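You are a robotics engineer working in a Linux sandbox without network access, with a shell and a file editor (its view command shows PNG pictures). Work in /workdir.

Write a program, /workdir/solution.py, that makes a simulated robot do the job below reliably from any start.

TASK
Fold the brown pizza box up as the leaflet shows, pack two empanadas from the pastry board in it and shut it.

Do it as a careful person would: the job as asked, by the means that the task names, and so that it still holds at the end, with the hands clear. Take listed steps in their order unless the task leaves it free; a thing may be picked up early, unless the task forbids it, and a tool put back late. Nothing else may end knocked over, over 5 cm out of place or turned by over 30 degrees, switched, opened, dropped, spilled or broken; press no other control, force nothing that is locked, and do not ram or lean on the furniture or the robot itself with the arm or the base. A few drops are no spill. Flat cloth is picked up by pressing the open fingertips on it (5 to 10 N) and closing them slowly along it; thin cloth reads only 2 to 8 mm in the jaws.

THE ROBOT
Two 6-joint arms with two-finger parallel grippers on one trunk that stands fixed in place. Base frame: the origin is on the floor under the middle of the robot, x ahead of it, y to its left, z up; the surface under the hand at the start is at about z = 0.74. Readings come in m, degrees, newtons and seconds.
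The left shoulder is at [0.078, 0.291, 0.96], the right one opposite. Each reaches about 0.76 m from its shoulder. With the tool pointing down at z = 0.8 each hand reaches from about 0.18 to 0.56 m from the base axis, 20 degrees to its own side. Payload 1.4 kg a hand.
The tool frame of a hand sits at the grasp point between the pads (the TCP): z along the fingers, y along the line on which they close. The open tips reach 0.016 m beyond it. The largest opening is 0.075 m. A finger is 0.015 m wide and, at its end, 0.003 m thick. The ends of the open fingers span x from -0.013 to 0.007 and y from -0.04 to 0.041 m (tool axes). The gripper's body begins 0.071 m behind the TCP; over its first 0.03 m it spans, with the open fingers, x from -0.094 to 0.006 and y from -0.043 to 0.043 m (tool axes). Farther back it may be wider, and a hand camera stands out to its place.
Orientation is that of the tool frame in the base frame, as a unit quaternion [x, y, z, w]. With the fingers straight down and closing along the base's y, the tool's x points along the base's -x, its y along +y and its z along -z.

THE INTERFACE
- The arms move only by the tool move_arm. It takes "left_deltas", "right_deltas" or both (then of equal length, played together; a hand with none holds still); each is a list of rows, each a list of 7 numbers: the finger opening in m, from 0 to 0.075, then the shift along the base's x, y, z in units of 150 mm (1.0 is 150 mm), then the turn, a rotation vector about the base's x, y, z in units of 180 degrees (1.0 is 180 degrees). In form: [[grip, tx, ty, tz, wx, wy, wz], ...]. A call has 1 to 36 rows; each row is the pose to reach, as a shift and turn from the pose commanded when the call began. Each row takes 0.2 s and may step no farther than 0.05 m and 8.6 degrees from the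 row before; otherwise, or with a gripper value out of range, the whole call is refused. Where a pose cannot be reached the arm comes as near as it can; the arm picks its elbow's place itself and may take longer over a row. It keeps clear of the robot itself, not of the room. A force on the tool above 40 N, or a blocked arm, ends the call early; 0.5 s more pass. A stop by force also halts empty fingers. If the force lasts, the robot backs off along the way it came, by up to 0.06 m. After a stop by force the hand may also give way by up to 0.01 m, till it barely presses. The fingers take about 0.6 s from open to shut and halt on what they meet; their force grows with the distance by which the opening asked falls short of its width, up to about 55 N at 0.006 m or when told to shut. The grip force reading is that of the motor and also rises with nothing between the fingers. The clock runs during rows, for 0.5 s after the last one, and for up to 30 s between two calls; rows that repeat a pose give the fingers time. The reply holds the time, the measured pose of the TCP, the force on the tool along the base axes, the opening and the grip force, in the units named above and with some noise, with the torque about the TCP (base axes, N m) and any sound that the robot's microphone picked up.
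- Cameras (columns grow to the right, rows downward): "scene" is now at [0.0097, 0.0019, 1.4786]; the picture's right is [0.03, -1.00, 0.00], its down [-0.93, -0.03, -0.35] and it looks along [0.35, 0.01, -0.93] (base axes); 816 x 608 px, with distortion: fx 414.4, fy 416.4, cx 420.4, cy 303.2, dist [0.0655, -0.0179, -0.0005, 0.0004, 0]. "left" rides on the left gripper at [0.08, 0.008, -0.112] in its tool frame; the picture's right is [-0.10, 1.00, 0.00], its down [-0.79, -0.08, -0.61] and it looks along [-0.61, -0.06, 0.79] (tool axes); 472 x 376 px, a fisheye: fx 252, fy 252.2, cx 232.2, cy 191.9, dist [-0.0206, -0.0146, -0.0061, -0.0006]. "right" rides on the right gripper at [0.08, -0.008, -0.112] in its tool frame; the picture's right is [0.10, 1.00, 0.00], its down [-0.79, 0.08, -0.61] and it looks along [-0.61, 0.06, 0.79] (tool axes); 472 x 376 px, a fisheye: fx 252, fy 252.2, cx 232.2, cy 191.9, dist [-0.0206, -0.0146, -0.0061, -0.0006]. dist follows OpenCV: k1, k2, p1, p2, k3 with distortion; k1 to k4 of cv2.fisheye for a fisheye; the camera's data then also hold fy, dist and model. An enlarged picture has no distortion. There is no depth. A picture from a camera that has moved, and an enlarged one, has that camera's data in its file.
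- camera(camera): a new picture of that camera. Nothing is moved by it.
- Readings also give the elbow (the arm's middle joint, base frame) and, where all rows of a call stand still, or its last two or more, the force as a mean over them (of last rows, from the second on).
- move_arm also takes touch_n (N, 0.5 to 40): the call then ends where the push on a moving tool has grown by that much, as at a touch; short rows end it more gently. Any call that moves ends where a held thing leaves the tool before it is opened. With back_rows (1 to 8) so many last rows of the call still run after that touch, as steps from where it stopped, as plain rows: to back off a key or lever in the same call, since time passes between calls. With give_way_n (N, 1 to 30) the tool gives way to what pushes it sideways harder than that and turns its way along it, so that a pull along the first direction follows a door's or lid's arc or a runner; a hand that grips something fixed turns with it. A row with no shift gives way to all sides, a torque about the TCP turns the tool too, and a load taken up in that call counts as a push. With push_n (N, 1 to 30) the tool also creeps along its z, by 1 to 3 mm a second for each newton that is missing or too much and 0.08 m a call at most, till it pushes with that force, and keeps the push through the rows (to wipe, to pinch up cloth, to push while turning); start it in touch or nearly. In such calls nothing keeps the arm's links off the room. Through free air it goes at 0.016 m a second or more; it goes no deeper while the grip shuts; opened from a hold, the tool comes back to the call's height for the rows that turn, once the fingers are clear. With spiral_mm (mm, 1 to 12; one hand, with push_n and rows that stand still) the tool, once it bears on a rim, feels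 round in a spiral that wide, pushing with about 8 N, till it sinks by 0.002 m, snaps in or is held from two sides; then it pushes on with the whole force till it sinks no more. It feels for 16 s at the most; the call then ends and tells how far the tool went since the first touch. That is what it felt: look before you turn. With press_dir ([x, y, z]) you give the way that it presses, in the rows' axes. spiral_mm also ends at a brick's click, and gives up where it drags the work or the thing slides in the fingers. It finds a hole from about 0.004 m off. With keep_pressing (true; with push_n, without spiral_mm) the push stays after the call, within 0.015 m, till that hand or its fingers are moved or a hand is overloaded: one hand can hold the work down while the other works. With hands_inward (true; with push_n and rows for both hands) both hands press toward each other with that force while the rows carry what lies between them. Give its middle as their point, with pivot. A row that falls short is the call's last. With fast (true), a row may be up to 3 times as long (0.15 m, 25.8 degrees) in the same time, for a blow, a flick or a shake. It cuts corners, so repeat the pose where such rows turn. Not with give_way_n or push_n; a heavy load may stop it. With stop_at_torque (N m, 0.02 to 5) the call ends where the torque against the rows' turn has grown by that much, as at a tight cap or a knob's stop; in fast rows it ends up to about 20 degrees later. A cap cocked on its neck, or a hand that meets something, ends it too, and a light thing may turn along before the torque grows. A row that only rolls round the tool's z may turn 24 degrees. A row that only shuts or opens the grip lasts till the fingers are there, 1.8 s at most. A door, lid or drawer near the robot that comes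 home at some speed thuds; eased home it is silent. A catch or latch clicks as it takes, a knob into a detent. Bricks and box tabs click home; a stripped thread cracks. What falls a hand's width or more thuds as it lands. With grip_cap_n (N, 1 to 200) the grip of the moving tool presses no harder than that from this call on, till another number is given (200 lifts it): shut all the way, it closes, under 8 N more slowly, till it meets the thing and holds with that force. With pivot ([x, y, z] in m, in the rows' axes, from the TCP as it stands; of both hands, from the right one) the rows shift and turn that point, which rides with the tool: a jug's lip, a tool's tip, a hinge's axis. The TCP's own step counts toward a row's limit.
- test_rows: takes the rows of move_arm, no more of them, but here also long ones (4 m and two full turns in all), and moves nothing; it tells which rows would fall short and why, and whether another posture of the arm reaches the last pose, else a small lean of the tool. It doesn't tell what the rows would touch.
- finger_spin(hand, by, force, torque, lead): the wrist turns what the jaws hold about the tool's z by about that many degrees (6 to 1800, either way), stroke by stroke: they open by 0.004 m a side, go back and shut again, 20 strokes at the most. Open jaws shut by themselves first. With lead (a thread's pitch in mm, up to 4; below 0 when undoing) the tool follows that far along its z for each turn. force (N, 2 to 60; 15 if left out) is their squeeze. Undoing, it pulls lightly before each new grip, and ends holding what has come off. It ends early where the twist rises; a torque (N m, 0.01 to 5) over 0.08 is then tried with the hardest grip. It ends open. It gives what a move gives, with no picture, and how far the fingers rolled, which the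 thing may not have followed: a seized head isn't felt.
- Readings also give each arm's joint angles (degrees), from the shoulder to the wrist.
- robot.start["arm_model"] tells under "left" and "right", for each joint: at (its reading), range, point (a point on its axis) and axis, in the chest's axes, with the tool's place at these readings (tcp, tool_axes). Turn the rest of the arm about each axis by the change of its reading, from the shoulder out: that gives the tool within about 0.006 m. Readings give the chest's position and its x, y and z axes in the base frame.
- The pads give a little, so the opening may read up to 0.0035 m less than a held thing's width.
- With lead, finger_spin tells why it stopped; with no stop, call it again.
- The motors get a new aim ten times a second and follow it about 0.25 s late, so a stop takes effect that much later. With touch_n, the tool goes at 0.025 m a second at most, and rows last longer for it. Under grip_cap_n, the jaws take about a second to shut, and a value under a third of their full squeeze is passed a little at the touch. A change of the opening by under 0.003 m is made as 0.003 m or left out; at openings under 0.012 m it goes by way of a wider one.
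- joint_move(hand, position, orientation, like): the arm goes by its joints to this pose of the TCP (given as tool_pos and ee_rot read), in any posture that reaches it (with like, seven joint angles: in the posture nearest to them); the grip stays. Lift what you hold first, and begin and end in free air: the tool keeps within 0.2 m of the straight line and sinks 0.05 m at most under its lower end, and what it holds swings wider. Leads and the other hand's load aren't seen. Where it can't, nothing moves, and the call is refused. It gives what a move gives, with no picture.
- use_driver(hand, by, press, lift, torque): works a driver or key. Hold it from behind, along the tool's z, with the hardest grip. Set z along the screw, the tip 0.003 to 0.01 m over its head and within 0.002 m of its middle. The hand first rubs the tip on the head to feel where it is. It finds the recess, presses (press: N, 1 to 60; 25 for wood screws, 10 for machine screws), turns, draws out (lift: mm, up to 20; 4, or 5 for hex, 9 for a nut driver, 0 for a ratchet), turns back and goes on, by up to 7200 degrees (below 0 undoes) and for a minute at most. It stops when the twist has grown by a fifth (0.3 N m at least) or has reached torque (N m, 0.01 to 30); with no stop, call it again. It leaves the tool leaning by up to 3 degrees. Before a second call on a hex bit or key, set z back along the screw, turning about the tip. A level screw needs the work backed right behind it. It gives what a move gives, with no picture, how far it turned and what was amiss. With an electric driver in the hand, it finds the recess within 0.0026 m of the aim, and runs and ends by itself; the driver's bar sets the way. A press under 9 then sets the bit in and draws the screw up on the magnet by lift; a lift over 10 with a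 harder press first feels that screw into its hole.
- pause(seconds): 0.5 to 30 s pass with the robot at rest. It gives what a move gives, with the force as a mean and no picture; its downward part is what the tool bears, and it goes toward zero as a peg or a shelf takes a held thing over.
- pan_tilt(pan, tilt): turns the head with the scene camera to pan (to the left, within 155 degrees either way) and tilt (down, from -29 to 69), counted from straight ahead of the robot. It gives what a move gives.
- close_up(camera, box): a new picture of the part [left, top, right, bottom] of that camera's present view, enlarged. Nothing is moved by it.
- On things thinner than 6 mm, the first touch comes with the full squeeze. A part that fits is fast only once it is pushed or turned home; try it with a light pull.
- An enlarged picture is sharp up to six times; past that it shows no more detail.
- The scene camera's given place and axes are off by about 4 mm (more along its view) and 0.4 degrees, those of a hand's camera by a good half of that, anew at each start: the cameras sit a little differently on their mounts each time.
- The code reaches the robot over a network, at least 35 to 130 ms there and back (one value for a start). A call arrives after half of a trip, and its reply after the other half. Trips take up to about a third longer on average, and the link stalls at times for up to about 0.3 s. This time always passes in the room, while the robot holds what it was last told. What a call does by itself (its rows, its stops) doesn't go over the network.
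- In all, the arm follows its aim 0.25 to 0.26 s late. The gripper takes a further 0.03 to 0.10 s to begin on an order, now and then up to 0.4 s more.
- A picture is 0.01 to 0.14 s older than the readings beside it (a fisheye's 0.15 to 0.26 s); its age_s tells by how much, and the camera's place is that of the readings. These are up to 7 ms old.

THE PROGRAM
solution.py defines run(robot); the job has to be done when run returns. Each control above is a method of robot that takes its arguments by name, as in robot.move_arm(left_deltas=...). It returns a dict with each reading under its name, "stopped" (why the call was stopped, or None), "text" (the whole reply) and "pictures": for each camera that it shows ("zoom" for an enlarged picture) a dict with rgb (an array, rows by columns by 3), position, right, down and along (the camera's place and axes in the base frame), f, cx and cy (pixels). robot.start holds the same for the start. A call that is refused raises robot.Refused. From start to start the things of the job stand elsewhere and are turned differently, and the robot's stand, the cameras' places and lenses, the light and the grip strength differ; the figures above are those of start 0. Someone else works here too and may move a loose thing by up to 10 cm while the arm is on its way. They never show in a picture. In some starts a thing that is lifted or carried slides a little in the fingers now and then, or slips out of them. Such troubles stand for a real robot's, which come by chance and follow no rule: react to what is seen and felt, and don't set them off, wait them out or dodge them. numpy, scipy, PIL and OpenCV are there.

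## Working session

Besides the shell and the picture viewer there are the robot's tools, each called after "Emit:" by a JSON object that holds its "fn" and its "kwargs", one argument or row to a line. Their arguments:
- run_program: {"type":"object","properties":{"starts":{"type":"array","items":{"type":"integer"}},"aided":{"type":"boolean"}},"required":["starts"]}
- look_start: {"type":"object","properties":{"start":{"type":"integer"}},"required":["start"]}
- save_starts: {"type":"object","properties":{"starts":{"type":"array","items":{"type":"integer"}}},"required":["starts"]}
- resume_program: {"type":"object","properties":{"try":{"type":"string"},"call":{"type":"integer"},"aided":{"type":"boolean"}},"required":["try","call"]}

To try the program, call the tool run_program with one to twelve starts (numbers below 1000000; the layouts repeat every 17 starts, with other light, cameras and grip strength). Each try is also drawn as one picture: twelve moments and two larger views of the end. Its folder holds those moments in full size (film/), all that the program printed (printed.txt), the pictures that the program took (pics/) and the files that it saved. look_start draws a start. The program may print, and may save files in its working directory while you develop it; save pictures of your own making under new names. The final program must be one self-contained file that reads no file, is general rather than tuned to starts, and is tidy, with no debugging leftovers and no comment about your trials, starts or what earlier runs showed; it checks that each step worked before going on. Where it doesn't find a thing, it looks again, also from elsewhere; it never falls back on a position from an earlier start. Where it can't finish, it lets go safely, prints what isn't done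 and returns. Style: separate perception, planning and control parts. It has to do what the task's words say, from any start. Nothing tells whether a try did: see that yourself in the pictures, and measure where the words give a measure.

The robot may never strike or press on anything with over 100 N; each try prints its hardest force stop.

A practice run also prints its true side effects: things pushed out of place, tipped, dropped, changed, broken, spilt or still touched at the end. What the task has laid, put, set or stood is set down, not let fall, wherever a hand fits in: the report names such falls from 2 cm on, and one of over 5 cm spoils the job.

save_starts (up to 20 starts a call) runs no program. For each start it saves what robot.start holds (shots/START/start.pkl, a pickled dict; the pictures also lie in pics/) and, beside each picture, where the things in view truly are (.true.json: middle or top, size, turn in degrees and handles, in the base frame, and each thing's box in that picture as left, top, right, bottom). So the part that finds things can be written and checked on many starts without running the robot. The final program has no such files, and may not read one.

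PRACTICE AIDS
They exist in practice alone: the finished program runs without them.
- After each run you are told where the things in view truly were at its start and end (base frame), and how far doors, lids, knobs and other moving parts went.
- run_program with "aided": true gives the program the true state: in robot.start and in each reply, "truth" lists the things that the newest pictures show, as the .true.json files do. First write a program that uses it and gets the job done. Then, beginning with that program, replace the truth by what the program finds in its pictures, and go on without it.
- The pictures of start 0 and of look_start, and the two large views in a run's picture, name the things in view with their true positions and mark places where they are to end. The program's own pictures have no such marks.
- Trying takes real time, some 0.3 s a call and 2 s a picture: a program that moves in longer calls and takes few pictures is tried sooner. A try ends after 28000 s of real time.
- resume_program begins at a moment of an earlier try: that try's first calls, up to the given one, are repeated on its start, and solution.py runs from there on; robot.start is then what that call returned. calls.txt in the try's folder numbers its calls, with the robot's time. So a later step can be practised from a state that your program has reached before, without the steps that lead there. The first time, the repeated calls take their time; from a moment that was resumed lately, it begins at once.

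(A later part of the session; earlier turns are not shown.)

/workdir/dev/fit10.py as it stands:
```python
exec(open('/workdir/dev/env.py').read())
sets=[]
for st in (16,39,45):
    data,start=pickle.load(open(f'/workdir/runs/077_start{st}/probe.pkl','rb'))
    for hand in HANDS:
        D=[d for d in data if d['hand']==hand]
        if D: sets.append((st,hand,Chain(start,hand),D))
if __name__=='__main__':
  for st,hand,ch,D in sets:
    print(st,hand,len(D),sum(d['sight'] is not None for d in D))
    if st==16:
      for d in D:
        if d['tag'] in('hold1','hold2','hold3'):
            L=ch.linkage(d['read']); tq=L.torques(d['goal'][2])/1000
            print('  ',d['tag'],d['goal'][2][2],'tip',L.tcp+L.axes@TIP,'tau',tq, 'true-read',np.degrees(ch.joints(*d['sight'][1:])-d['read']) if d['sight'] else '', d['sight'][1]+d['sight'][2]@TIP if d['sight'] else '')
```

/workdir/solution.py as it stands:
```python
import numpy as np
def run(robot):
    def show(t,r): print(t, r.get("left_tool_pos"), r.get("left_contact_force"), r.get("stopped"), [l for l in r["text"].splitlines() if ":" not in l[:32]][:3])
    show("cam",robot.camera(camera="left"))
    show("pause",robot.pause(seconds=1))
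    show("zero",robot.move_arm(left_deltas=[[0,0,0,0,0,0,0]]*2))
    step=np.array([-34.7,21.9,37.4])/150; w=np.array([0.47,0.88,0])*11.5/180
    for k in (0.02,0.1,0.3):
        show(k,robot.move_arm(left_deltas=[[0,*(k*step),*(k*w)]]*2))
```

```bash
cd /workdir; cat src/g_job.py
```

```text
# ---------------------------------------------------------------------------------------
# The job
# ---------------------------------------------------------------------------------------

class Step:
    """A part of the job: when it is done, which strokes may do it, and what they should leave.

    `teams` gives alternatives; each is a list of strokes for the working hand, and maybe one for the other.
    """

    tries, needed = 4, True
    result = {}         # the creases as the step should leave them
    watch = {}          # the creases to measure after each attempt, with their least and most angle
    stages = ({},)      # the states in which it calls for different strokes
    headroom = 80       # how high a hand has to rise to be clear of the box

    def __init__(self):
        self.upset = False      # the last attempt was broken off
        self.chosen = ()        # its strokes
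        self.failed = []        # the stances of attempts that were broken off

    def weigh(self, strokes):
        for stroke in strokes:
            stroke.cost += self.failed.count(stroke.stance)
        return strokes

    def perform(self, job, stroke, holder=None):
        if holder:
            job.bring(holder)
            holder.run(job.bot)
        job.bring(stroke, self.watch if isinstance(stroke, Pinch) else None)
        stroke.run(job.bot)
        if isinstance(stroke, Pinch):
            job.box = job.glance(stroke.hand, self.watch)
        else:
            job.park(stroke.hand)
            job.look(self.watch, self.result)


def pinches(kind, box, panel, asides=(0,)):
    along_u = PANELS[panel].outward[0] == 0
    cameras = {"left": (180,) if along_u else (90, 270), "right": (180,) if along_u else (270, 90)}
    usual = "right" if panel == "inner wall" else "left"
    return [([kind(hand, box, camera, lean, cost + i / 4 + (hand != usual) / 2, panel=panel, aside=aside)
              for hand in HANDS for i, aside in enumerate(asides)
              for camera, lean, cost in level_stances(cameras[hand], (0, 10, -8, 20))],)]


class LiftInnerWall(Step):
    what, tries = "lift the inner wall's edge off the table", 5
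    result, watch = {"inner wall": 10}, {"inner wall": (0, 40)}

    def done(self, job):
        return job.box.angles["inner wall"] >= 6

    def teams(self, box):
        return pinches(FirstLift, box, "inner wall", (0, -15))


class RaiseSide(Step):
    tries = 8

    def __init__(self, side):
        super().__init__()
        self.what, self.sign, self.panel = f"raise the {side} side", SIDES[side], side + " side"
        ears = [f"{side} {end} ear" for end in ("front", "back")]
        self.result = {self.panel: 86, **dict.fromkeys(ears, -20)}
        self.watch = {self.panel: (0, 95), **dict.fromkeys(ears, (-50, 0))}
        self.stages = ({self.panel: 0}, {self.panel: 12})

    def done(self, job):
        return job.box.angles[self.panel] >= 79

    def teams(self, box):
        if box.angles[self.panel] < (20 if self.upset else 5):
            return pinches(FirstLift, box, self.panel, (0, 20, -20))
        teams = []
        for hand, way, cameras in (("left", 1, (90, 270, 135, 225, 180)), ("right", -1, (270, 90, 225, 135, 180))):
            sweeps = [Sweep(hand, box, camera, lean, cost + i / 2 + (way < 0) / 2, panel=self.panel, aside=way * aside)
                      for i, aside in enumerate((10, 40))
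                      for camera, lean, cost in stances(cameras if self.sign > 0 else cameras[:2],
                                                        (0, 12 * self.sign), (0, 15 * way, 30 * way))]
            spots = [(u, -way * v) for v in (15, 40) for u in (0, -20 * self.sign)]
            teams.append((sweeps, holders(other(hand), box, spots, 24)))
        return teams


class FoldEar(Step):
    def __init__(self, side, end):
        super().__init__()
        self.what, self.side, self.end = f"fold the {side} {end} ear in", side, end
        self.ear = f"{side} {end} ear"
        self.result, self.watch = {self.ear: 87}, {self.ear: (-50, 100), side + " side": (55, 95)}

    def done(self, job):
        return job.box.angles[self.ear] >= 72

    def teams(self, box):
        way, teams = 1 if self.end == "back" else -1, []
        bearings = ((180 + 90 * way, 0), (180 + 70 * way, 0), (180 + 55 * way, 0), (180, 55), (180 - 20 * way, 50))
        for hand, outward in (("left", 1), ("right", -1)):
            folds = [EarFold(hand, box, camera, lean, cost + i / 4 + (outward != way), side=self.side, end=self.end,
                             swivel=swivel) for i, (bearing, swivel) in enumerate(bearings)
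                     for camera, lean, cost in stances((bearing,), (0, -9, 6), np.array([0, 12, 22, -8]) * outward)]
            spots = [(0, -95 * way)] if outward == way else [(-u * SIDES[self.side], 100 * way) for u in (45, 62)]
            teams.append((folds, holders(other(hand), box, spots, 20)))
        return teams


class StraightenSide(Step):
    tries, needed = 2, False

    def __init__(self, side):
        super().__init__()
        self.what, self.sign, self.panel = f"straighten the {side} side", SIDES[side], side + " side"
        self.result, self.watch, self.stages = {self.panel: 86}, {self.panel: (55, 95)}, ({self.panel: 72},)

    def done(self, job):
        return job.box.angles[self.panel] >= 82

    def teams(self, box):
        return [([Straighten(hand, box, *stance, panel=self.panel, aside=35 * way)
                  for stance in stances(cameras, (14 * self.sign, 5 * self.sign), (0, 15 * way, 30 * way))],
                 holders(other(hand), box, [(0, -95 * way)], 20))
                for hand, way, cameras in (("right", -1, (270, 125, 235, 180)), ("left", 1, (90, 235, 125, 180)))]


class CloseFront(Step):
    what, tries, headroom = "fold the front wall over and click its tabs in", 5, 110
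    result = {"front wall": 89.5, "wall top": 87, "inner wall": 92.5, "near side": 89.5, "far side": 89.5,
              **{f"{side} {end} ear": 88 for side in SIDES for end in ("front", "back")}}
    watch = {"front wall": (0, 95), "wall top": (0, 100), "inner wall": (0, 115)}

    def done(self, job):
        return job.bot.clicks > 0 and sum(job.box.angles[name] for name in self.watch) > 245

    def teams(self, box):
        if self.upset and sum(box.angles[name] for name in self.watch) < 15:
            return pinches(FirstLift, box, "inner wall", (-15, -20, 0))
        rolls = [FrontWall("right", box, *stance) for stance in level_stances((180,), (12, 0, 25))]
        return [(rolls, holders("left", box, [(0, 50), (0, 35), (0, 95)], 24))]


class BendFlap(Step):
    """The wings are left springy: rubbing on the sides, they are what keeps the lid shut."""

    tries = 9

    def __init__(self, panel, enough):
        super().__init__()
        self.what, self.panel, self.enough = f"bend the lid's {panel} up", panel, enough
        self.result, self.watch = {panel: enough + 6}, {panel: (0, 100)}
        self.stages = ({panel: 0}, {panel: 25})

    def done(self, job):
        return job.box.angles[self.panel] >= self.enough

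    def teams(self, box):
        kind = FirstLift if box.angles[self.panel] < 13 else Curl
        return pinches(kind, box, self.panel, (0, -15) if self.panel == "flap" else (10, 20))


class CreaseBackWall(Step):
    what, headroom = "crease the back wall", 190
    result, watch = {"back wall": 31}, {"back wall": (0, 70), "lid": (0, 50), "near wing": (20, 95)}

    def done(self, job):
        return job.box.angles["back wall"] >= 20

    def teams(self, box):
        lifts = [RaiseLid("left", box, camera, lean, cost + (side == "far"), side=side) for side, sign in SIDES.items()
                 for camera, lean, cost in stances((90, 270), (8 * sign, 0), (0, 10))]
        holds = [Hold("right", box, *stance, spot=(0, -15), force=15)
                 for stance in stances((180,), (0, -15), (-35, -25, -42))]
        return [(lifts, holds)]


class Pack(Step):
    what, tries = "pack two empanadas", 7
    SPOTS = ((32, 3), (-32, 3))

    def done(self, job):
        return len(job.packed()) >= 2

    def teams(self, box, spot=SPOTS[0], grasps=((24, 0), (32, 0))):
        return [([Place("right", box, camera, grasp, i / 2 + abs(grasp[0] - 24) / 15 + abs(grasp[1]) / 5, spot=spot)
                  for i, camera in enumerate((270, 90)) for grasp in grasps],)]

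    def perform(self, job, _):
        fetch = self.plan(job)
        job.travel("right", fetch.hover())
        fetch.aim_at(job.eyes.empanada_under("right", fetch.empanada))
        try:
            fetch.run(job.bot)
            fetch.place.box = job.glance("right", loaded=True)
            fetch.place.run(job.bot)
        except Setback:
            if fetch.holds(job.bot):
                fetch.put_back(job.bot)
            raise
        job.park("right")
        job.look(whole=True)

    def plan(self, job):
        """An empanada that lies in the box but in the way of a second one is put right first."""
        box = job.box
        settled = [e for e in job.packed()
                   if abs(box.local([*e.middle, 0])[0]) > 18 and abs(wrap(2 * (e.yaw - box.yaw - 90))) < 40]
        spot = self.SPOTS[any(box.local([*e.middle, 0])[0] > 0 for e in settled)]
        grasps = list(itertools.product((24, 14, 32, 4), (0, -8, 8, -15, 15, -22, 22)))
        places = [place for place in self.teams(box, spot, grasps)[0][0] if job.planner.shapes(place, 0)]
        fetches = [Fetch("right", box, camera, place.grasp, place.cost + 20 * (not box.holds(e.middle))
                         + norm(e.middle - box.origin[:2]) / 200, empanada=e, place=place)
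                   for e in job.empanadas if not any(e is s for s in settled)
                   for camera in (e.yaw + 180, e.yaw) for place in places]
        chosen = job.planner.choose([(self.weigh(fetches),)])
        if not chosen:
            raise Setback("no empanada is seen within reach")
        self.chosen = chosen
        return chosen[0]


class ShutLid(Step):
    what, tries, headroom = "shut the lid", 6, 210
    result, stages = {"back wall": 90, "lid": 92}, ({}, {"back wall": 90, "lid": 72, "near wing": 87, "far wing": 87})
    watch = {"back wall": (15, 93), "lid": (0, 93), "near wing": (10, 90), "far wing": (10, 90)}
    SQUEEZE = 7.5

    def done(self, job):
        return job.box.angles["back wall"] > 85 and job.box.angles["lid"] > 86

    def teams(self, box):
        if box.angles["back wall"] + box.angles["lid"] > 148:
            return [([LidPress("left", box, *stance) for stance in stances((180, 150), (0, -12), (10, 22))],
                     [Nudge("right", box, *stance) for stance in stances((180,), (-7, -20), (-44, -35))])]
        return [([Hook("left", box, *stance) for stance in stances((238,), (4, -4, 10), (10, 18, 4, 26))],
                 [Guide("right", box, *stance) for stance in stances((270,), (-12, -5, -18), (-10, -20, -30))])]

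    def perform(self, job, left, right):
        if isinstance(left, Hook):
            self.tuck_wings(job, left, right)
            guess = self.stages[1]
        else:
            self.press_home(job, left, right)
            guess = {**self.stages[1], **self.result}
        job.park("left")
        job.look(self.watch, guess)

    def tuck_wings(self, job, hook, guide):
        bot, squeeze = job.bot, self.SQUEEZE

        def both(left, right):
            bot.move({"left": left, "right": right})
            note_move(bot, hook)
            note_move(bot, guide)

        job.bring(guide)
        guide.go(bot, guide.in_front(50, -98, 38), guide.in_front(50, -82, 36))
        job.bring(hook)
        hook.go(bot, hook.at_edge(hook.first, 68, back=22))
        hook.go(bot, *(hook.at_edge(angle, 68, force=(0, -0.8, 0), rows=2)
                       for angle in (hook.first, *(a for a in (45, 58, 70, 80, 90) if a > hook.first))))
        hook.go(bot, *(hook.at_edge(angle, 68, force=(0, -back, -down), rows=3)
                       for angle, back, down in ((100, 1.4, 0.5), (110, 1.2, 1.4), (120, 0.6, 2.4))
                       if angle > min(hook.first, 119)))
        guide.go(bot, guide.in_front(50, -100, 45), guide.in_front(-30, -135, 90, 35))
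        guide.go(bot, guide.at((-118, -70, 125)), guide.on_wing(31, 0, 40, up=10))
        both([hook.at_edge(120, 50, force=(0, -0.6, -2.4), rows=4)], [guide.on_wing(31, 42, 25, rows=4)])
        rows = ((50, 60, 1.5), (46, 72, 3.5), (42, 84, 5.5), (40, 96, squeeze))
        both([hook.at_edge(120, 46, u, (-force, -0.3, -2.4), 3) for u, _, force in rows],
             [guide.on_wing(31, wing, 22, force, 3) for _, wing, force in rows])
        for angles, force in (((38, 45), squeeze), ((52, 60), 5), ((69,), 2)):
            both([hook.at_edge(90 + angle, 46, 40, (-force, -0.8, -2), 3) for angle in angles],
                 [guide.on_wing(angle, 96, 22 if angle < 55 else 17, force, 3) for angle in angles])
        both([hook.at_edge(159, 46, 40, (-1, -1, -2), 2), hook.at_edge(159, 62, 40, (0, -1, -2), 4)],
             [guide.on_wing(69, 90, 17, 1, 2), guide.on_wing(69, 30, 19, rows=4, up=20)])
        guide.go(bot, guide.at((-105, -110, 110)))
        job.park("right", only=True)
        hook.go(bot, hook.at_edge(159, 62, 40, rows=3, up=2), hook.at_edge(155, 62, 40, rows=3, up=10),
                hook.at_edge(150, 62, 40, rows=4, up=60))

    @staticmethod
    def press_home(job, press, nudge):
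        bot = job.bot
        job.bring(press)
        press.go(bot, press.on(60, rows=0), press.on(30), press.on(19, 3), press.on(15, 6), press.on(15, 10))
        press.go(bot, press.on(15, 3.5, -1))
        job.bring(nudge)
        nudge.go(bot, nudge.on(-85, 56))
        bot.settle("right", 1)
        for v, force in ((-70, 1.5), (-66, 3), (-64, 4)):
            nudge.go(bot, nudge.on(v, 56, force, 4))
            press.go(bot, press.on(15, 3.5, -0.6 * force))
        press.go(bot, press.on(10, 7, -2), press.on(8, 10, -2))
        nudge.go(bot, nudge.on(-100, 60), nudge.on(-150, 90))
        press.go(bot, press.on(3, 10, -1, 4), press.on(0, 14, -1, 4), press.on(0, 20, -1, 4))
        press.go(bot, press.on(0), press.on(10), press.at((0, 30, 120)))


def make_steps():
    return [LiftInnerWall(), RaiseSide("far"), RaiseSide("near"),
            *(FoldEar(side, end) for side in ("near", "far") for end in ("back", "front")),
            StraightenSide("far"), StraightenSide("near"), CloseFront(),
            BendFlap("far wing", 46), BendFlap("near wing", 40), BendFlap("flap", 84),
            CreaseBackWall(), Pack(), ShutLid()]


class Job:
    TABLE = 740.0
    GAZES = ((15, 62), (40, 55), (-20, 55), (10, 45))       # pan and tilt

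    def __init__(self, robot):
        self.bot = Bot(robot)
        self.eyes, self.planner = Eyes(self.bot), Planner(self.bot.arms)
        self.box, self.empanadas = Box((400, 100, self.TABLE), 0), []
        self.sightings = {hand: ([], []) for hand in HANDS}
        self.steps = make_steps()

    def prepare(self):
        self.persist("find the box", self.survey)
        self.persist("move the box within reach", self.relocate)
        for hand in HANDS:
            self.persist("calibrate an arm", lambda: self.calibrate(hand))

    def work(self):
        while self.steps:
            self.achieve(self.steps[0])
            self.steps.pop(0)

    def persist(self, what, action, tries=4):
        for _ in range(tries):
            try:
                return action()
            except Setback as setback:
                note("SETBACK", what, setback)
                self.recover(Step())
        raise GiveUp(f"could not {what}")

    def achieve(self, step):
        for _ in range(step.tries):
            if step.done(self):
                break
            note_step(self, step)
            try:
                step.perform(self, *self.strokes_for(step))
                step.upset = False
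            except Setback as setback:
                note("SETBACK", step.what, setback)
                step.upset = True
                step.failed += [stroke.stance for stroke in step.chosen]
                self.recover(step)
        if step.needed and not step.done(self):
            raise GiveUp(f"could not {step.what}")
        self.box = self.box.folded({name: angle for name, angle in step.result.items() if name not in step.watch})

    def strokes_for(self, step):
        for _ in range(3):
            step.chosen = self.planner.choose([list(map(step.weigh, team)) for team in step.teams(self.box)]) or ()
            if step.chosen:
                note("strokes", step.chosen)
                self.park(other(step.chosen[-1].hand), only=True)
                return step.chosen
            self.park()
            self.look(whole=True)
            self.relocate()
        raise Setback("the hands cannot reach")

    # Seeing

    def survey(self):
        self.park()
        for pan, tilt in self.GAZES:
            self.bot.call("pan_tilt", pan=pan, tilt=tilt)
            box = self.eyes.find_blank(self.TABLE)
            if box:
                self.box = box
                return self.look(whole=True)
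        raise Setback("the blank is not seen")

    def look(self, watch=None, guess=None, whole=False):
        self.box = self.eyes.box_from_above(self.box, watch or {}, guess or {})
        note_look(self, "look", self.box, watch)
        if whole:
            self.empanadas, self.planner.surroundings = self.eyes.table(self.box)

    def glance(self, hand, watch=None, loaded=False):
        box = self.eyes.box_from_hand(hand, self.box, watch or {}, loaded)
        note_look(self, "glance " + hand, box, watch)
        return box

    def packed(self):
        return [e for e in self.empanadas if np.all(np.abs(self.box.local([*e.middle, 0])[:2]) < (56, 30))]

    def calibrate(self, hand):
        """Finds where the hand really is from its camera's views of the flat blank, and from a touch."""
        arm, (sightings, touches) = self.bot.arms[hand], self.sightings[hand]
        way, fresh = 1 if hand == "left" else -1, []
        for bearing, v in ((90, 60), (170, 20), (240, 110), (130, -20)):
            cameras = [180 + way * (bearing + more - 180) for more in (0, 20, -20)]
            views = [Peer(hand, self.box, camera, lean, cost + i / 2, place=(u, way * v, 72))
                     for i, u in enumerate((0, -50, 50))
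                     for camera, lean, cost in stances(cameras, (0, -15, -30, 15), (0, 15 * way, 30 * way))]
            chosen = self.planner.choose([(views,)], spare=1)
            if chosen:
                self.travel(hand, chosen[0].hover())
                self.bot.settle(hand, 1)
                fresh += self.eyes.sight_hand(hand, self.box)
        self.park(hand)
        before = self.box
        self.look()
        if norm(self.box.place - before.place) > 3:
            raise Setback("the blank has moved")
        sightings += fresh
        if len(sightings) < 3 or not arm.calibrate(sightings, touches):
            raise Setback("too few views of the blank agree")
        chosen = self.planner.choose([(holders(hand, self.box, [(0, 20 * way), (-50, 60 * way)], 6),)])
        if chosen:
            self.bring(chosen[0])
            chosen[0].run(self.bot)
            touches.append((arm.joints - arm.offsets, self.TABLE + CARD - 0.5))
            arm.calibrate(sightings, touches)
            self.park(hand)

    # Moving

    def travel(self, hand, aim):
        self.bot.play({hand: self.planner.route(hand, aim, self.box)}, NO_CAP)

    def bring(self, stroke, watch=None):
        """Takes the hand to the stroke's start, and sets the stroke by what the hand's camera sees there."""
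        self.travel(stroke.hand, stroke.hover())
        stroke.box = self.glance(stroke.hand, watch)

    def lift(self, hand, height):
        """Lets go, takes the load off the hand and raises it straight up, as far as it can go of that way."""
        arm = self.bot.arms[hand]
        aim, up = arm.aim, arm.headroom(self.TABLE + height - arm.shape.hand[:, 2].min())
        opening = min(arm.opening + 10, WIDEST) if aim.opening == SHUT else aim.opening
        if up > 12 or aim.wrench.any() or aim.opening == SHUT:
            outward = Y if hand == "left" else -Y
            for aside in (0 * Y, 30 * outward, 30 * X, 70 * outward, 50 * (outward - X)):
                with suppress(NoWay):
                    self.bot.move({hand: [Aim(aim.tcp + aside / 5, aim.axes, opening, rows=3),
                                          Aim(aim.tcp + aside + up * Z, aim.axes, opening)]}, speed=120)
                    return
            raise NoWay(f"the {hand} hand cannot rise")

    def park(self, first="left", only=False, height=Step.headroom):
        for hand in (first,) if only else (first, other(first)):
            place = np.array(self.planner.PARK[hand], float)
            if norm(self.bot.arms[hand].aim.tcp - place) > 40:
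                self.lift(hand, height)
                self.travel(hand, Aim(place, DOWN))
            self.bot.pin_down(hand)

    def relocate(self):
        needs, angles = [], {}
        for step in self.steps:
            needs += [(step.teams, {**angles, **stage}) for stage in (step.stages if needs else ({}, *step.stages[1:]))]
            angles = {**angles, **step.result}
        strokes = self.planner.relocation(self.box, needs)
        if not strokes:
            raise Setback("no place for the box")
        start, goal = self.box, strokes[0].way[-1]
        if start.way_to(goal) < 6:
            return
        if len(strokes) == 1:
            self.bring(strokes[0])
        else:
            for drag in strokes:
                self.travel(drag.hand, drag.hover())
            self.look()
            if start.way_to(self.box) > 20:
                raise Setback("the box has moved")
        strokes[0].run(self.bot, *strokes[1:])
        self.box = goal
        self.park()
        self.look(whole=True)

    def recover(self, step):
        """Gets the hands clear after a setback, and looks what has become of things."""
        for first, height in zip(HANDS * 2, [step.headroom] * 2 + [Step.headroom] * 2):
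            try:
                self.park(first, height=height)
                return self.look(step.watch, step.result, whole=True) if self.eyes.table_edges else None
            except Setback as setback:
                note("SETBACK in recovery", setback)
        raise GiveUp("could not get the hands clear and see the box again")

    def let_go(self):
        for hand in HANDS:
            with suppress(Setback):
                self.lift(hand, Step.headroom)


def run(robot):
    job = Job(robot)
    try:
        job.prepare()
        job.work()
    except GiveUp as reason:
        job.let_go()
        print(f"Gave up: {reason}. Not done: {'; '.join(step.what for step in job.steps)}.")
```

```bash
cd /workdir; cat dev/hooks.py; cat dev/build.py; cat dev/lg.py; cat dev/sub.py
```

```text
# ================================ DEV HOOKS ================================
import pickle as _pickle, time as _time, os as _os, traceback as _tb
np.set_printoptions(precision=1, suppress=True, linewidth=200)
DEV = dict(truth=False, stop=None, resume=None, views=True)
DEV.update(DEV_OPTIONS)
_S = dict(n=0, clock=0.0, truth={}, tbox=None, cpu=_time.process_time(), things=[], offset=None)
_NAMES = {"left side": "near side", "right side": "far side", "left front ear": "near front ear", "right front ear": "far front ear",
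          "left back ear": "near back ear", "right back ear": "far back ear", "left lid wing": "near wing", "right lid wing": "far wing",
          "lid flap": "flap"}
_SHORT = {"near side": "NS", "far side": "FS", "near front ear": "NFE", "far front ear": "FFE", "near back ear": "NBE", "far back ear": "FBE",
          "near wing": "NW", "far wing": "FW", "flap": "FL", "front wall": "W", "wall top": "WT", "inner wall": "IW", "back wall": "BW", "lid": "L"}


def note(*a):
    with open("log.txt", "a") as f:
        print(_S["n"], f"{_S['clock']:.0f}s", " ".join(map(str, a)).replace("array", "").replace("np.float64", ""), file=f)


def _take_truth(reply):
    _S["clock"] = reply.get("clock", _S["clock"])
    fresh = {}
    for t in reply.get("truth", []) or []:
        name = t["name"].replace("brown pizza box", "").strip()
        if t["name"] == "brown pizza box":
            _S["tbox"] = np.array([1000 * t["centre"][0], 1000 * t["centre"][1], t["yaw"], t.get("tilt", 0)])
        elif "now" in t and t["name"].startswith("brown pizza box"):
            fresh[_NAMES.get(name, name)] = t["now"]
    if reply.get("truth"):
        _S["truth"].update(fresh)
        _S["fresh"] = fresh
        _S["things"] = [t for t in reply["truth"] if not t["name"].startswith("brown pizza box")]


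_call = Bot.call


def _dev_call(self, name, **arguments):
    cpu = _time.process_time() - _S["cpu"]
    if cpu > 4:
        note(f"cpu {cpu:.1f}")
    reply = _call(self, name, **arguments)
    _S["n"] += 1
    _take_truth(reply)
    for line in reply["text"].splitlines():
        if line.startswith("heard") or "short" in line:
            note("TEXT", line[:200])
    _S["cpu"] = _time.process_time()
    return reply


Bot.call = _dev_call


def _angles(angles):
    return " ".join(f"{_SHORT[k]}={v:.0f}" for k, v in sorted(angles.items()) if k in _SHORT and abs(v) > 0.45)


def _place():
    return "" if _S["tbox"] is None else f"|{_S['tbox'][0]:.0f},{_S['tbox'][1]:.0f},{_S['tbox'][2]:.0f}" + (f" tilt{_S['tbox'][3]}" if _S["tbox"][3] else "")


def note_move(bot, stroke):
    arm = bot.arms[stroke.hand]
    aim, pose = arm.aim, arm.pose
    note("  ", type(stroke).__name__, stroke.hand[0], "tip", stroke.box.local(pose.tcp + pose.axes @ TIP), "goal",
         np.round(stroke.box.local(aim.tcp + aim.axes @ TIP)).astype(int), "F", np.round(aim.wrench[:3] @ stroke.box.axes).astype(int),
         f"o{arm.opening:.0f}", _angles({k: v for k, v in _S.get("fresh", {}).items() if abs(v - _S.get("shown", {}).get(k, 0)) > 0.6}), _place())
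    _S["shown"] = {**_S.get("shown", {}), **{k: v for k, v in _S.get("fresh", {}).items() if abs(v - _S.get("shown", {}).get(k, 0)) > 0.6}}


class _Pickler(_pickle.Pickler):
    def persistent_id(self, obj):
        if isinstance(obj, type) and globals().get(obj.__name__) is obj:
            return obj.__name__
        if obj is not None and obj is _S.get("robot"):
            return "ROBOT"


class _Unpickler(_pickle.Unpickler):
    def persistent_load(self, name):
        return _S.get("robot") if name == "ROBOT" else globals()[name]


def _dump(obj, path):
    with open(path, "wb") as f:
        _Pickler(f, 4).dump(obj)


def _load(path):
    with open(path, "rb") as f:
        return _Unpickler(f).load()


class _Stop(BaseException):
    pass


def note_step(job, step):
    note("STEP", step.what, "box", job.box.place, _angles(job.box.angles), "TRUE", _angles(_S["truth"]), _place())
    if DEV["views"]:
        _dump((job, {k: v for k, v in _S.items() if k != "robot"}), f"ck_{_S['n']}.pkl")
    if DEV["stop"] and DEV["stop"] in step.what:
        raise _Stop()


def note_look(job, tag, box, watch):
    fresh = _S.get("fresh", {})
    errors = " ".join(f"{_SHORT[k]}:{box.angles[k]:.0f}/{fresh[k]:.0f}" + "!" * int(abs(box.angles[k] - fresh[k]) > 5) if k in fresh else f"{_SHORT[k]}:{box.angles[k]:.0f}/?"
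                      for k in (watch or {}))
    note(tag.upper(), box.place, errors, "" if _S["tbox"] is None else f"err{box.place - _S['tbox'][:3]}")
    if DEV["truth"] and (tag == "look" or watch):
        box.angles.update({k: v for k, v in _S["truth"].items() if k in (watch or {})})
        box._frames = None


def note_view(eyes, tag, view, box, watch=None, guess=None):
    if DEV["views"]:
        v = copy.copy(view)
        v.rgb, v.hidden = cv2.imencode('.png', view.rgb, [cv2.IMWRITE_PNG_COMPRESSION, 1])[1], (np.packbits(view.hidden), view.hidden.shape)
        _os.makedirs("views", exist_ok=True)
        _dump(dict(tag=tag, view=v, box=box, watch=watch, guess=guess, truth=dict(_S["truth"]), fresh=dict(_S.get("fresh", {})), tbox=_S["tbox"],
                   things=_S["things"], n=_S["n"]), f"views/{_S['n']:03d}.pkl")


def note_food(found):
    true = [(np.round(1000 * np.array(t["centre"])), round(t["yaw"] % 180)) for t in _S["things"] if t["name"] == "empanada"]
    note("empanadas", [(e.middle, e.foot, round(e.yaw)) for e in found], "TRUE", true)


Stroke.__repr__ = lambda self: f"{type(self).__name__}({self.hand}, {self.camera:.0f}, {self.lean})"
_relocate = Job.relocate


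def _dev_relocate(self):
    if DEV["stop"] == "relocate":
        _dump((self, {k: v for k, v in _S.items() if k != "robot"}), f"ck_{_S['n']}.pkl")
        raise _Stop()
    return _relocate(self)


Job.relocate = _dev_relocate
_run = run


def run(robot):
    _S["robot"] = robot
    _take_truth(robot.start)
    try:
        if DEV["resume"]:
            job, state = _load(DEV["resume"])
            _S.update(state)
            fresh = Job.__new__(Job)
            if DEV.get("steps", True):
                names = [s.what for s in job.steps]
                job.steps = [s for s in make_steps() if s.what in names]
            for arm in job.bot.arms.values():
                arm.read(robot.start)
            exec(DEV.get("do", ""), globals(), dict(job=job))
            try:
                job.work()
            except GiveUp as reason:
                note("GAVE UP", reason)
                print("gave up", reason)
        else:
            _run(robot)
        note("END", "TRUE", _angles(_S["truth"]), _place())
    except _Stop:
        note("STOPPED")
    except Exception:
        note("CRASH", _tb.format_exc())
        print("CRASH", _tb.format_exc()[-400:])
import sys,re,ast
parts='a_base b_perception c_kinematics d_control d_eyes e_strokes f_planning g_job'.split()
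src=''.join(open(f'/workdir/src/{p}.py').read() for p in parts)
def dev(options):
    return src+f'\nDEV_OPTIONS = {options!r}\n'+open('/workdir/dev/hooks.py').read()
def final():
    lines=[l for l in src.split('\n') if not re.search(r'\bnote(_\w+)?\(',l)]
    out='\n'.join(lines)
    out=re.sub(r'except Setback as setback:','except Setback:',out)
    ast.parse(out); assert 'dev_' not in out
    return out
if __name__=='__main__':
    if sys.argv[1:2]==['final']: text=final()
    else:
        o={}
        for a in sys.argv[1:]:
            k,v=a.split('=',1); o[k]={'1':True,'0':False}.get(v,v)
        text=dev(o)
    ast.parse(text); open('/workdir/solution.py','w').write(text); print('built',text.count('\n'),'lines')
import sys,re,glob
# lg.py RUNPATTERN [from to] : overview (no range) or detail
for f in sorted(glob.glob(f'/workdir/runs/{sys.argv[1]}/log.txt')):
    print('==',f.split('/')[3]); lo,hi=(int(sys.argv[2]),int(sys.argv[3])) if len(sys.argv)>3 else (None,None); cur=''
    for l in open(f):
        l=re.sub(r' +',' ',l.rstrip()).replace('[ ','[').replace(' ]',']').replace('. ',' ').replace('.]',']'); w=l.split(' ')
        if not w[0].isdigit():
            if lo is None and 'Error' in l: print(l[:160])
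            continue
        if lo is not None:
            if lo<=int(w[0])<=hi and w[2] not in('cpu',): print(w[0],' '.join(w[2:])[:190].replace(' tip ',' ').replace('goal','>'))
            continue
        if w[2]=='STEP':
            print(cur) if cur else None; cur=w[0]+' '+' '.join(w[3:]).split(' box [')[0].replace('the ','')[:22]+':'
        elif w[2]=='strokes': cur+=' '+'+'.join(m[0]+m[1][0].upper() for m in re.findall(r'(\w+)\((left|right)',l))
        elif w[2] in('LOOK','GLANCE') and ':' in l: cur+=' '+' '.join(re.findall(r'\w+:-?\d+/[-?\d]+!?',l))+';'
        elif w[2]=='SETBACK': cur+=f' SB@{w[0]}('+l[-42:]+')'
        elif w[2]=='relocation': cur+=f' RELOC@{w[0]}'+re.findall(r'\) (\[.*?\]) spare',l)[0]
        elif w[2] in('STOP','CRASH','END','lost','GAVE'): cur+=f' {w[2]}@{w[0]}'+(' '+' '.join(w[3:])[:110] if w[2]=='END' else '')
    if cur: print(cur)
def sub(p,a,b,n=1):
    p={'A':'a_base','B':'b_perception','K':'c_kinematics','C':'d_control','Y':'d_eyes','S':'e_strokes','P':'f_planning','G':'g_job'}.get(p,p)
    p=p if '/' in p else f'/workdir/src/{p}.py'
    s=open(p).read(); assert s.count(a)>=1,(p,a); assert n!=1 or s.count(a)==1,(p,a,s.count(a)); open(p,'w').write(s.replace(a,b))
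def between(p,a,b,new):
    p={'A':'a_base','B':'b_perception','K':'c_kinematics','C':'d_control','Y':'d_eyes','S':'e_strokes','P':'f_planning','G':'g_job'}.get(p,p)
    p=p if '/' in p else f'/workdir/src/{p}.py'
    s=open(p).read(); assert s.count(a)==1,(a,s.count(a)); i=s.index(a); j=s.index(b,i+1) if b else len(s); open(p,'w').write(s[:i]+new+s[j:])
```

```bash
cd /workdir; cat dev/probe3.py; cat dev/fit12.py; ls runs | tail -30
```

```text
def run(robot):
    _S["robot"] = robot; _take_truth(robot.start); DEV["views"] = False
    job = Job(robot); rng = np.random.default_rng(int(1e4 * robot.start["left_tool_pos"][0])); data = []
    try:
        job.persist("find", job.survey)
        for hand in HANDS: job.persist("cal", lambda: job.calibrate(hand))
        def record(hand, tag):
            arm = job.bot.arms[hand]; s = job.eyes.sight_hand(hand, job.box)
            data.append(dict(hand=hand, tag=tag, read=arm.read_joints.copy(), sense=arm.sense.copy(), cmd=arm.motor_chain.joints(*arm.commanded[:2]),
                             goal=arm.goal, sight=s[0] if s else None, tbox=_S["tbox"], box=job.box.place, off=arm.offsets.copy()))
        for hand in HANDS:
            n = 0
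            for _ in range(3000):
                lean = rng.uniform(-35, 35, 2)
                if norm(lean) > 40: continue
                p = Peer(hand, job.box, rng.uniform(70, 290), lean, 0, place=(rng.uniform(-140, 140), rng.uniform(-170, 280), rng.choice([30, 72, 130])))
                if not job.planner.shapes(p, 1): continue
                try:
                    job.lift(hand, 70); job.travel(hand, p.hover()); record(hand, "free"); n += 1
                except Setback as e: note("SB", e)
                if n == 26: break
            n = 0
            for _ in range(3000):
                lean = rng.uniform(-25, 25, 2)
                p = Hold(hand, job.box, rng.uniform(70, 290), lean, 0, spot=(rng.uniform(-70, 70), rng.uniform(-150, 240)), force=30)
                if not job.planner.shapes(p, 1): continue
                try:
                    job.park(hand); job.look(); job.bring(p); n += 1
                    for f in (4, 15, 30, 15):
                        p.force = f
                        p.run(job.bot) if f == 4 else p.go(job.bot, *p.keys())
                        record(hand, f"hold{n}")
                except Setback as e: note("SB", e)
                if n == 5: break
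            job.park(hand)
    except Exception:
        print(_tb.format_exc()[-500:])
    _pickle.dump((data, {k: v for k, v in robot.start.items() if k != "pictures"}), open("probe.pkl", "wb"))
__name__='x'
exec(open('/workdir/dev/fit10.py').read())
from scipy.sparse import lil_matrix
np.set_printoptions(precision=2)
S=[]
for st,hand,ch,D in sets:
    F=[d for d in D if d['sight']]
    if st==45: F=F[:-1]
    for d in F:
        L=ch.linkage(d['read']); d['g']=L.loads(); d['e']=-L.torques(d['goal'][2])/1000
    S.append((st,hand,ch,F))
def give(d,p):
    t=d['g']*p[12]+d['e']; w=np.tanh(t/p[13:19]+p[19]*d['sense']*-1)
    return np.radians(p[:6]*t+p[6:12]*w)
def mis(ch,F,x,p):
    out=[]
    for d in F:
        l=ch.linkage(d['read']+x[:6]+give(d,p)*(1+x[15]))
        out+=[d['sight'][1]-l.tcp-l.axes@x[6:9]-x[12:15],170*to_rotvec(d['sight'][2]@(l.axes@from_rotvec(x[9:12])).T)]
    return np.concatenate(out)
sp=np.r_[[.04]*6,[2.5]*3,[.004]*3,[3]*3,.3]
p0=np.r_[.06,.06,.06,.15,.15,.15, .2,.25,.25,.25,.25,.6, 1, .5,.7,.7,.2,.2,.1,1.5]
psp=np.r_[[.05]*3,[.1]*3,[.3]*6,.3,.2,.3,.3,.08,.08,.04,.7]
X=[np.zeros(16) for _ in S]; p=p0
for it in range(1):
    X=[least_squares(lambda x:np.r_[mis(s[2],s[3],x,p),.7*x/sp],x,x_scale=sp,loss='soft_l1',f_scale=1,max_nfev=25).x for s,x in zip(S,X)]
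    def allm(z): return np.concatenate([np.r_[mis(s[2],s[3],z[20+16*i:36+16*i],z[:20]),.7*z[20+16*i:36+16*i]/sp] for i,s in enumerate(S)]+[(z[:20]-p0)/psp])
    z=np.r_[p,np.concatenate(X)]; J=lil_matrix((len(allm(z)),len(z))); J[:,:20]=1; r=0
    for i,s in enumerate(S): n=6*len(s[3])+16; J[r:r+n,20+16*i:36+16*i]=1; r+=n
    z=least_squares(allm,z,jac_sparsity=J,x_scale=np.r_[psp,np.tile(sp,len(S))],loss='cauchy',f_scale=1.5,max_nfev=30).x
    p=z[:20]; X=z[20:].reshape(-1,16)
print('flex',p[:6],'play',p[6:12],'g',p[12],'width',p[13:])
for s,x in zip(S,X):
    m=mis(s[2],s[3],x,p).reshape(-1,6); free=np.array([d['tag']=='free' for d in s[3]])
    print(s[0],s[1],'free',np.median(abs(m[free]),0)*1.48,'held',np.median(abs(m[~free]),0)*1.48,'scale',x[15].round(2),'mount',x[6:9],'foot',x[12:15])
    print('    ',np.linalg.norm(m[:,:3],axis=1).round().astype(int))
071_start20
071_start21
071_start22
071_start23
071_start24
071_start26
071_start27
071_start28
071_start32
072_start18
072_start19
072_start20
072_start22
072_start27
072_start28
073_start16
074_start16
075_start16
076_start35
076_start39
076_start41
076_start44
076_start45
076_start50
077_start16
077_start39
077_start45
078_start45
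079_start45
080_start45
```

```bash
cd /workdir; sed -n '/^class BoxMatch/,/^def find_table_edges/p' src/b_perception.py | head -190; cat dev/fit10.py | head -20; cat dev/env.py
```

```text
class BoxMatch:
    """Scores states of the box in one view by the card they cover and the cut edges they explain."""

    EDGE_WEIGHT = 1.0

    def __init__(self, view, box):
        self.view = view
        self.pixel = norm(box.origin - view.origin) / view.focal[0]
        self.line = max(1, int(round(2 / self.pixel)))
        seen = view.hidden == 0
        inside = cv2.erode((self.draw(box) > 0).astype(np.uint8), disc(4)) > 0
        self.votes = card_votes(*card_colour(view.rgb, seen, inside), seen)
        light = log_colours(view.rgb, 0.6)[1]
        slope = np.hypot(cv2.Sobel(light, -1, 1, 0), cv2.Sobel(light, -1, 0, 1)) / (8 * self.pixel)
        self.edges = (cv2.GaussianBlur(np.minimum(slope / 0.15, 1), (0, 0), 0.7 / self.pixel) - 0.3) * seen
        self.edges = self.edges.astype(np.float32)

    def draw(self, box):
        """1 where the box shows a face, 3 where it shows a free edge."""
        image = np.zeros(self.view.hidden.shape, np.uint8)
        corners, frames = box.corners(), box.frames()
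        depth = {name: norm(c.mean(0) - self.view.origin) - 1.5 * c[:, 2].mean() for name, c in corners.items()}
        for name in sorted(corners, key=depth.get, reverse=True):
            rim = corners[name]
            if self.view.fisheye:
                rim = (rim[:, None] + (np.roll(rim, -1, 0) - rim)[:, None] * np.arange(4)[:, None] / 4).reshape(-1, 3)
            across = frames[name][0][:, 2] * CARD / 2
            pixels = np.round(self.view.project([rim, rim + across, rim - across]) * 8).astype(np.int32)
            cv2.fillConvexPoly(image, cv2.convexHull(pixels[1:].reshape(-1, 2)), 1, shift=3)
            if name.split()[-1] in ("side", "ear", "wing", "flap") or name == "inner wall":
                free = np.roll(pixels[0], -(4 if self.view.fisheye else 1), 0)
                cv2.polylines(image, [free[:len(free) - 3 * self.view.fisheye]], False, 3, self.line, shift=3)
        return image

    def score(self, box):
        """In square millimetres of matching picture."""
        total, image = 0, self.draw(box)
        for values, mask in ((self.votes, image), (self.EDGE_WEIGHT * self.edges, image & 2)):
            total += cv2.mean(values, mask)[0] * cv2.countNonZero(mask)
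        return total * self.pixel ** 2

    def agreement(self, box):
        """The share of the box's seen pixels that look like card, and the share of it that is seen."""
        covered = self.votes[self.draw(box) > 0]
        seen = np.count_nonzero(covered)
        return (covered > 0).sum() / max(seen, 1), seen / max(len(covered), 1)


def fit_box(matches, box, ranges=None):
    """Adjusts the box's place, and the creases in `ranges` within their (least, most), to the views."""
    ranges = ranges or {}
    names = list(ranges)
    start = np.r_[box.place, [np.clip(box.angles[name], *ranges[name]) for name in names]]
    low, high = np.array([(-np.inf, np.inf)] * 3 + [ranges[name] for name in names], float).T
    spread = np.r_[10, 10, 5, (high - low)[3:] / 4]

    def state(x):
        return box.placed(*x[:3]).folded(dict(zip(names, x[3:])))

    def score(x):
        return sum(match.score(state(x)) for match in matches) - 5 * (((x - start) / spread) ** 2).sum()

    def climb(x, value, moves):
        for move in moves:
            for sign in (1, -1):
                while True:
                    trial = np.clip(x + sign * move, low, high)
                    gain = score(trial) - value
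                    if gain <= 0:
                        break
                    x, value = trial, value + gain
        return x, value

    units = np.diag(np.r_[1, 1, 0.4, np.full(len(names), 2.0)])
    swings = [units[2] + np.radians(0.4) * 100 * np.r_[box.axes[:2, 0], np.zeros(len(start) - 2)]]
    swings += [units[3 + i] - units[3 + names.index(PANELS[name].parent)]
               for i, name in enumerate(names) if PANELS[name].parent in names]
    moves = np.vstack([units, swings])
    x, value = start, score(start)
    for scale in (4, 2, 1, 1, 0.5, 0.25):
        x, value = climb(x, value, scale * moves)
        for i in range(3, len(x)) if scale in (4, 2) else ():
            for angle in np.arange(low[i], high[i], 5):
                trial = np.where(np.arange(len(x)) == i, angle, x)
                x, value = max((x, value), (trial, score(trial)), key=lambda pair: pair[1])
    return state(x)


def outline_samples(box, nearest, step):
    """Points on the flat blank's edge, with their outward normals, that have the table beside them."""
    points, normals = [], []
    for run in OUTLINE:
        for a, b in zip(np.array(run[:-1]), np.array(run[1:])):
            length = norm(b - a)
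            along = (b - a) / length
            for d in np.arange(2 + step / 2, length - 2, step) if length > 7 else ():
                for sign in (1, -1):
                    points.append([*(a + d * along) * [sign, 1], CARD])
                    normals.append([sign * along[1], -along[0], 0])
    points, normals = box.point(points), np.array(normals) @ box.axes.T
    beside_table = points[:, 0] + 10 * normals[:, 0] > nearest
    return points[beside_table], normals[beside_table]


def sight_blank(view, box, nearest):
    """The rigid motion that puts the view's camera right, judged by the flat blank's outline.

    Returns its rotation and shift, and the number of outline samples that agree with it.
    """
    (points, normals), middle = outline_samples(box, nearest, 4), box.point((0, 60, CARD))
    image = np.sqrt(cv2.GaussianBlur(view.rgb[..., 1].astype(np.float32), (0, 0), 0.7) + 4)
    hidden = view.hidden.astype(np.float32)

    def corrected(x):
        rotation = from_rotvec(x[3:] / 200)
        return rotation, middle + x[:3] - rotation @ middle

    def pixels(x, at=points):
        return view.moved(*corrected(x)).project(at)

    x = np.zeros(6)
    for reach in (10, 7, 4, 3, 2):
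        at = pixels(x)
        along = pixels(x, points + np.cross(Z, normals)) - at
        along /= np.linalg.norm(along, axis=1)[:, None] + 1e-9
        out = along[:, ::-1] * [1, -1]
        out *= np.sign(((pixels(x, points + normals) - at) * out).sum(1))[:, None]
        steps = np.arange(-reach - 1, reach + 1.1, 0.5)
        lines = at[:, None] + steps[:, None] * out[:, None]
        profile = sum(sample(image, lines + k * along[:, None]) for k in (-1, 0, 1)) / 3
        drop, steps = profile[:, :-4] - profile[:, 4:], steps[2:-2]
        peak = np.clip(np.argmax(drop * (1 - 0.3 * np.abs(steps) / reach), 1), 1, len(steps) - 2)
        a, b, c = (drop[np.arange(len(peak)), peak + k] for k in (-1, 0, 1))
        offset = steps[peak] + 0.5 * np.clip(0.5 * (a - c) / np.minimum(a - 2 * b + c, -1e-6), -1, 1)
        found, usable = at + offset[:, None] * out, (b > 0.8) & (sample(hidden, lines, border=1).max(1) < 0.01)

        def misfit(x):
            return np.r_[((found - pixels(x)) * out).sum(1) * usable, 0.01 * x]

        x = least_squares(misfit, x, loss="cauchy", f_scale=max(0.3, reach / 8), max_nfev=12).x
    return *corrected(x), int((usable & (np.abs(misfit(x)[:-6]) < 1)).sum())


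def aim_at_blank(view, box, nearest):
    """The view turned about its camera till the blank's outline lies on an edge from light to dark."""
    points, normals = outline_samples(box, nearest, 8)
    inner, outer = points - 4 * normals, points + 4 * normals
    image = np.sqrt(cv2.GaussianBlur(view.rgb[..., 1].astype(np.float32), (0, 0), 1.5) + 4)
    slides = np.array(list(itertools.product(range(-39, 40, 3), repeat=2)))
    best = (-np.inf, view)
    for roll in range(-10, 11, 2):
        spin = turn(Z, roll)[:2, :2]
        a, b = ((view.project(p) - view.centre) @ spin.T + view.centre + slides[:, None] for p in (inner, outer))
        usable = sample(view.hidden.astype(np.float32), b, border=1) < 0.01
        scores = (np.clip(sample(image, a) - sample(image, b), -1, 2) * usable).sum(1)
        if scores.max() > best[0]:
            right, down = slides[scores.argmax()] / view.focal
            rotation = from_rotvec(np.array([down, -right, -np.radians(roll)]) @ view.axes)
            best = (scores.max(), view.moved(rotation, view.origin - rotation @ view.origin))
    return best[1]


@dataclass
class Empanada:
    middle: np.ndarray      # x, y
    yaw: float              # of its long axis
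    foot: float             # the height of what it lies on


EMPANADA_HEIGHT, BOARD_HEIGHT = 30, 14


def find_empanadas(view, ground, low, high):
    """The golden half-moons in this part of the room, taken to lie on something `ground` high."""
    top = TopView(view, ground + 0.45 * EMPANADA_HEIGHT, low, high, cell=2)
    colour = np.where(top.seen, tan(top.rgb), -1).astype(np.float32)
    colour = cv2.morphologyEx(colour, cv2.MORPH_CLOSE, disc(2))
    golden = cv2.morphologyEx(colour, cv2.MORPH_TOPHAT, disc(18))
    mask = (golden > 0.14) & (colour > 0.2) & (cv2.GaussianBlur(top.rgb[..., 1], (0, 0), 1) > 35)
    count, labels = cv2.connectedComponents(cv2.morphologyEx(mask.astype(np.uint8), cv2.MORPH_OPEN, disc(4)))
    found = []
    for label in range(1, count):
        blob = (labels == label).astype(np.uint8)
        strength = np.percentile(colour[blob > 0], 75)
        cv2.fillConvexPoly(blob, cv2.convexHull(cv2.findNonZero(blob)), 1)
        xy = top.xy[blob > 0]
        axes = np.linalg.eigh(np.cov(xy.T))[1]
        across, along = ((xy - xy.mean(0)) @ axes).T
        whole = top.seen[cv2.dilate(blob, disc(1)) > 0].all()
        if whole and strength > 0.36 and 62 < np.ptp(along) < 125 and 25 < np.ptp(across) < 66:
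exec(open('/workdir/dev/env.py').read())
sets=[]
for st in (16,39,45):
    data,start=pickle.load(open(f'/workdir/runs/077_start{st}/probe.pkl','rb'))
    for hand in HANDS:
        D=[d for d in data if d['hand']==hand]
        if D: sets.append((st,hand,Chain(start,hand),D))
if __name__=='__main__':
  for st,hand,ch,D in sets:
    print(st,hand,len(D),sum(d['sight'] is not None for d in D))
    if st==16:
      for d in D:
        if d['tag'] in('hold1','hold2','hold3'):
            L=ch.linkage(d['read']); tq=L.torques(d['goal'][2])/1000
            print('  ',d['tag'],d['goal'][2][2],'tip',L.tcp+L.axes@TIP,'tau',tq, 'true-read',np.degrees(ch.joints(*d['sight'][1:])-d['read']) if d['sight'] else '', d['sight'][1]+d['sight'][2]@TIP if d['sight'] else '')
import sys,os,pickle,json,time,numpy as np
sys.path.insert(0,'/workdir/dev'); import build
os.makedirs('/tmp/env',exist_ok=True); os.chdir('/tmp/env')
exec(compile(build.dev(dict(views=False)),'solution.py','exec'))
def start_of(st): return pickle.load(open(f'/workdir/shots/{st}/start.pkl','rb'))
class Free:
    def clear_of(s,*a): return True
    def on_table(s,*a): return True
def all_needs():
    needs,angles=[],{}
    for step in make_steps():
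        needs+=[(step.what[:26]+f' {i}',step.teams,{**angles,**stage}) for i,stage in enumerate(step.stages)]
        angles={**angles,**step.result}
    return needs
def why(P,stroke,spare):
    arm,keys=P.arms[stroke.hand],stroke.keys(); out=[]
    aims=[stroke.hover(),*keys] if type(stroke).hover is not Stroke.hover else keys
    for i,aim in enumerate(aims):
        q=arm.chain.joints(aim.tcp,aim.axes); qp=arm.pushing(q,aim.wrench)
        for tag,qq,m in (('q',q,4+2*spare),('qp',qp,2+2*spare)):
            room=np.degrees(np.minimum(qq-arm.chain.limits[:,0],arm.chain.limits[:,1]-qq))
            if room.min()<m: out.append(f'k{i}:{tag}j{room.argmin()}={room.min():.0f}')
        sh=Shape(arm.chain.linkage(q),aim.opening); sp=Shape(arm.chain.linkage(qp),aim.opening)
        if min(sh.shelf_gap,sp.shelf_gap)<8*spare: out.append(f'k{i}:shelf={min(sh.shelf_gap,sp.shelf_gap):.0f}')
        if not P.surroundings.clear_of(sh.hand,8+6*spare,stroke.at_food): out.append(f'k{i}:things')
        if not P.surroundings.on_table(sh.hand,5*spare): out.append(f'k{i}:offtable')
        b=aim.box or stroke.box
        if b.distance(sh.above_tips,stroke.touches)<0.8:
            out.append(f'k{i}:card '+','.join(f'{n}={b.distance(sh.above_tips,[m for m in PANELS if m!=n]):.1f}' for n in PANELS if n not in stroke.touches and b.distance(sh.above_tips,[m for m in PANELS if m!=n])<0.8))
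    return out
def explain(P,teams,spare,n=3):
    for team in teams:
        ok=[]
        for role in team:
            role=sorted(role,key=lambda s:s.cost); good=[s for s in role if P.shapes(s,spare)]; ok.append(good)
            print('    role',type(role[0]).__name__,role[0].hand,len(good),'of',len(role))
            if not good:
                for s in role[:n]: print('       ',s,why(P,s,spare))
        if len(ok)==2 and all(ok):
            res=[]
            for a in ok[0][:8]:
                for b in ok[1][:8]:
                    f,s=P.shapes(a,spare),P.shapes(b,spare)
                    g=[round(min(p.gap(q) for p,q in zip(x,y))) for x,y in itertools.zip_longest(f,s,fillvalue=s[-1])]; res.append((min(g),g,a,b))
            print('       best gap',max(res,key=lambda r:r[0]))
import glob
from PIL import Image, ImageDraw
def load_view(path):
    d=_load(path); v=d['view']; run=os.path.dirname(os.path.dirname(path))
    calls=[int(l.split()[0]) for l in open(run+'/calls.txt') if 'camera' in l or 'close_up' in l]
    fs=sorted((f for f in glob.glob(f"{run}/pics/*.png") if '/000_' not in f),key=lambda f:int(os.path.basename(f).split('_')[0]))
    v.rgb=np.array(Image.open(fs[calls.index(d['n'])]).convert('RGB')) if v.rgb is None else cv2.imdecode(v.rgb,1)
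    bits,shape=v.hidden; v.hidden=np.unpackbits(bits)[:shape[0]*shape[1]].reshape(shape); return d
def views(pattern,tag=''):
    for p in sorted(glob.glob(f'/workdir/runs/{pattern}/views/*.pkl')):
        d=_load(p)
        if d['tag'].startswith(tag): d=load_view(p); d['path']=p; d['name']=p.split('/')[3][4:]+':'+str(d['n']); yield d
def bright(rgb):
    a=rgb.astype(float); g=min(2.5,max(1,235/np.percentile(a,99))); return (255*np.clip(a*g/255,0,1)**0.85).astype('u1')
def overlay(view,box,colour=(0,255,0),img=None,k=1):
    if img is None:
        img=bright(view.rgb); img[view.hidden>0]=img[view.hidden>0]*0.7+(0,0,60); img=cv2.resize(img,None,fx=k,fy=k,interpolation=cv2.INTER_CUBIC)
    for c in box.corners().values():
        rim=np.vstack([np.linspace(a,b,5) for a,b in zip(c,np.roll(c,-1,0))])
        cv2.polylines(img,[np.round(((view.project(rim)+.5)*k-.5)*8).astype(np.int32)],True,colour,1,cv2.LINE_AA,shift=3)
    return img
def sheet(imgs,cols,W,path='/workdir/pics/s.png'):
    H=int(W*imgs[0][1].shape[0]/imgs[0][1].shape[1]); S=Image.new('RGB',(W*cols,H*((len(imgs)+cols-1)//cols)))
    for i,(name,im) in enumerate(imgs):
        im=Image.fromarray(np.ascontiguousarray(im)); k=min(W/im.width,H/im.height); im=im.resize((int(im.width*k),int(im.height*k)),Image.LANCZOS)
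        ImageDraw.Draw(im).text((3,3),str(name),fill='yellow'); S.paste(im,(i%cols*W,i//cols*H))
    S.save(path)
```

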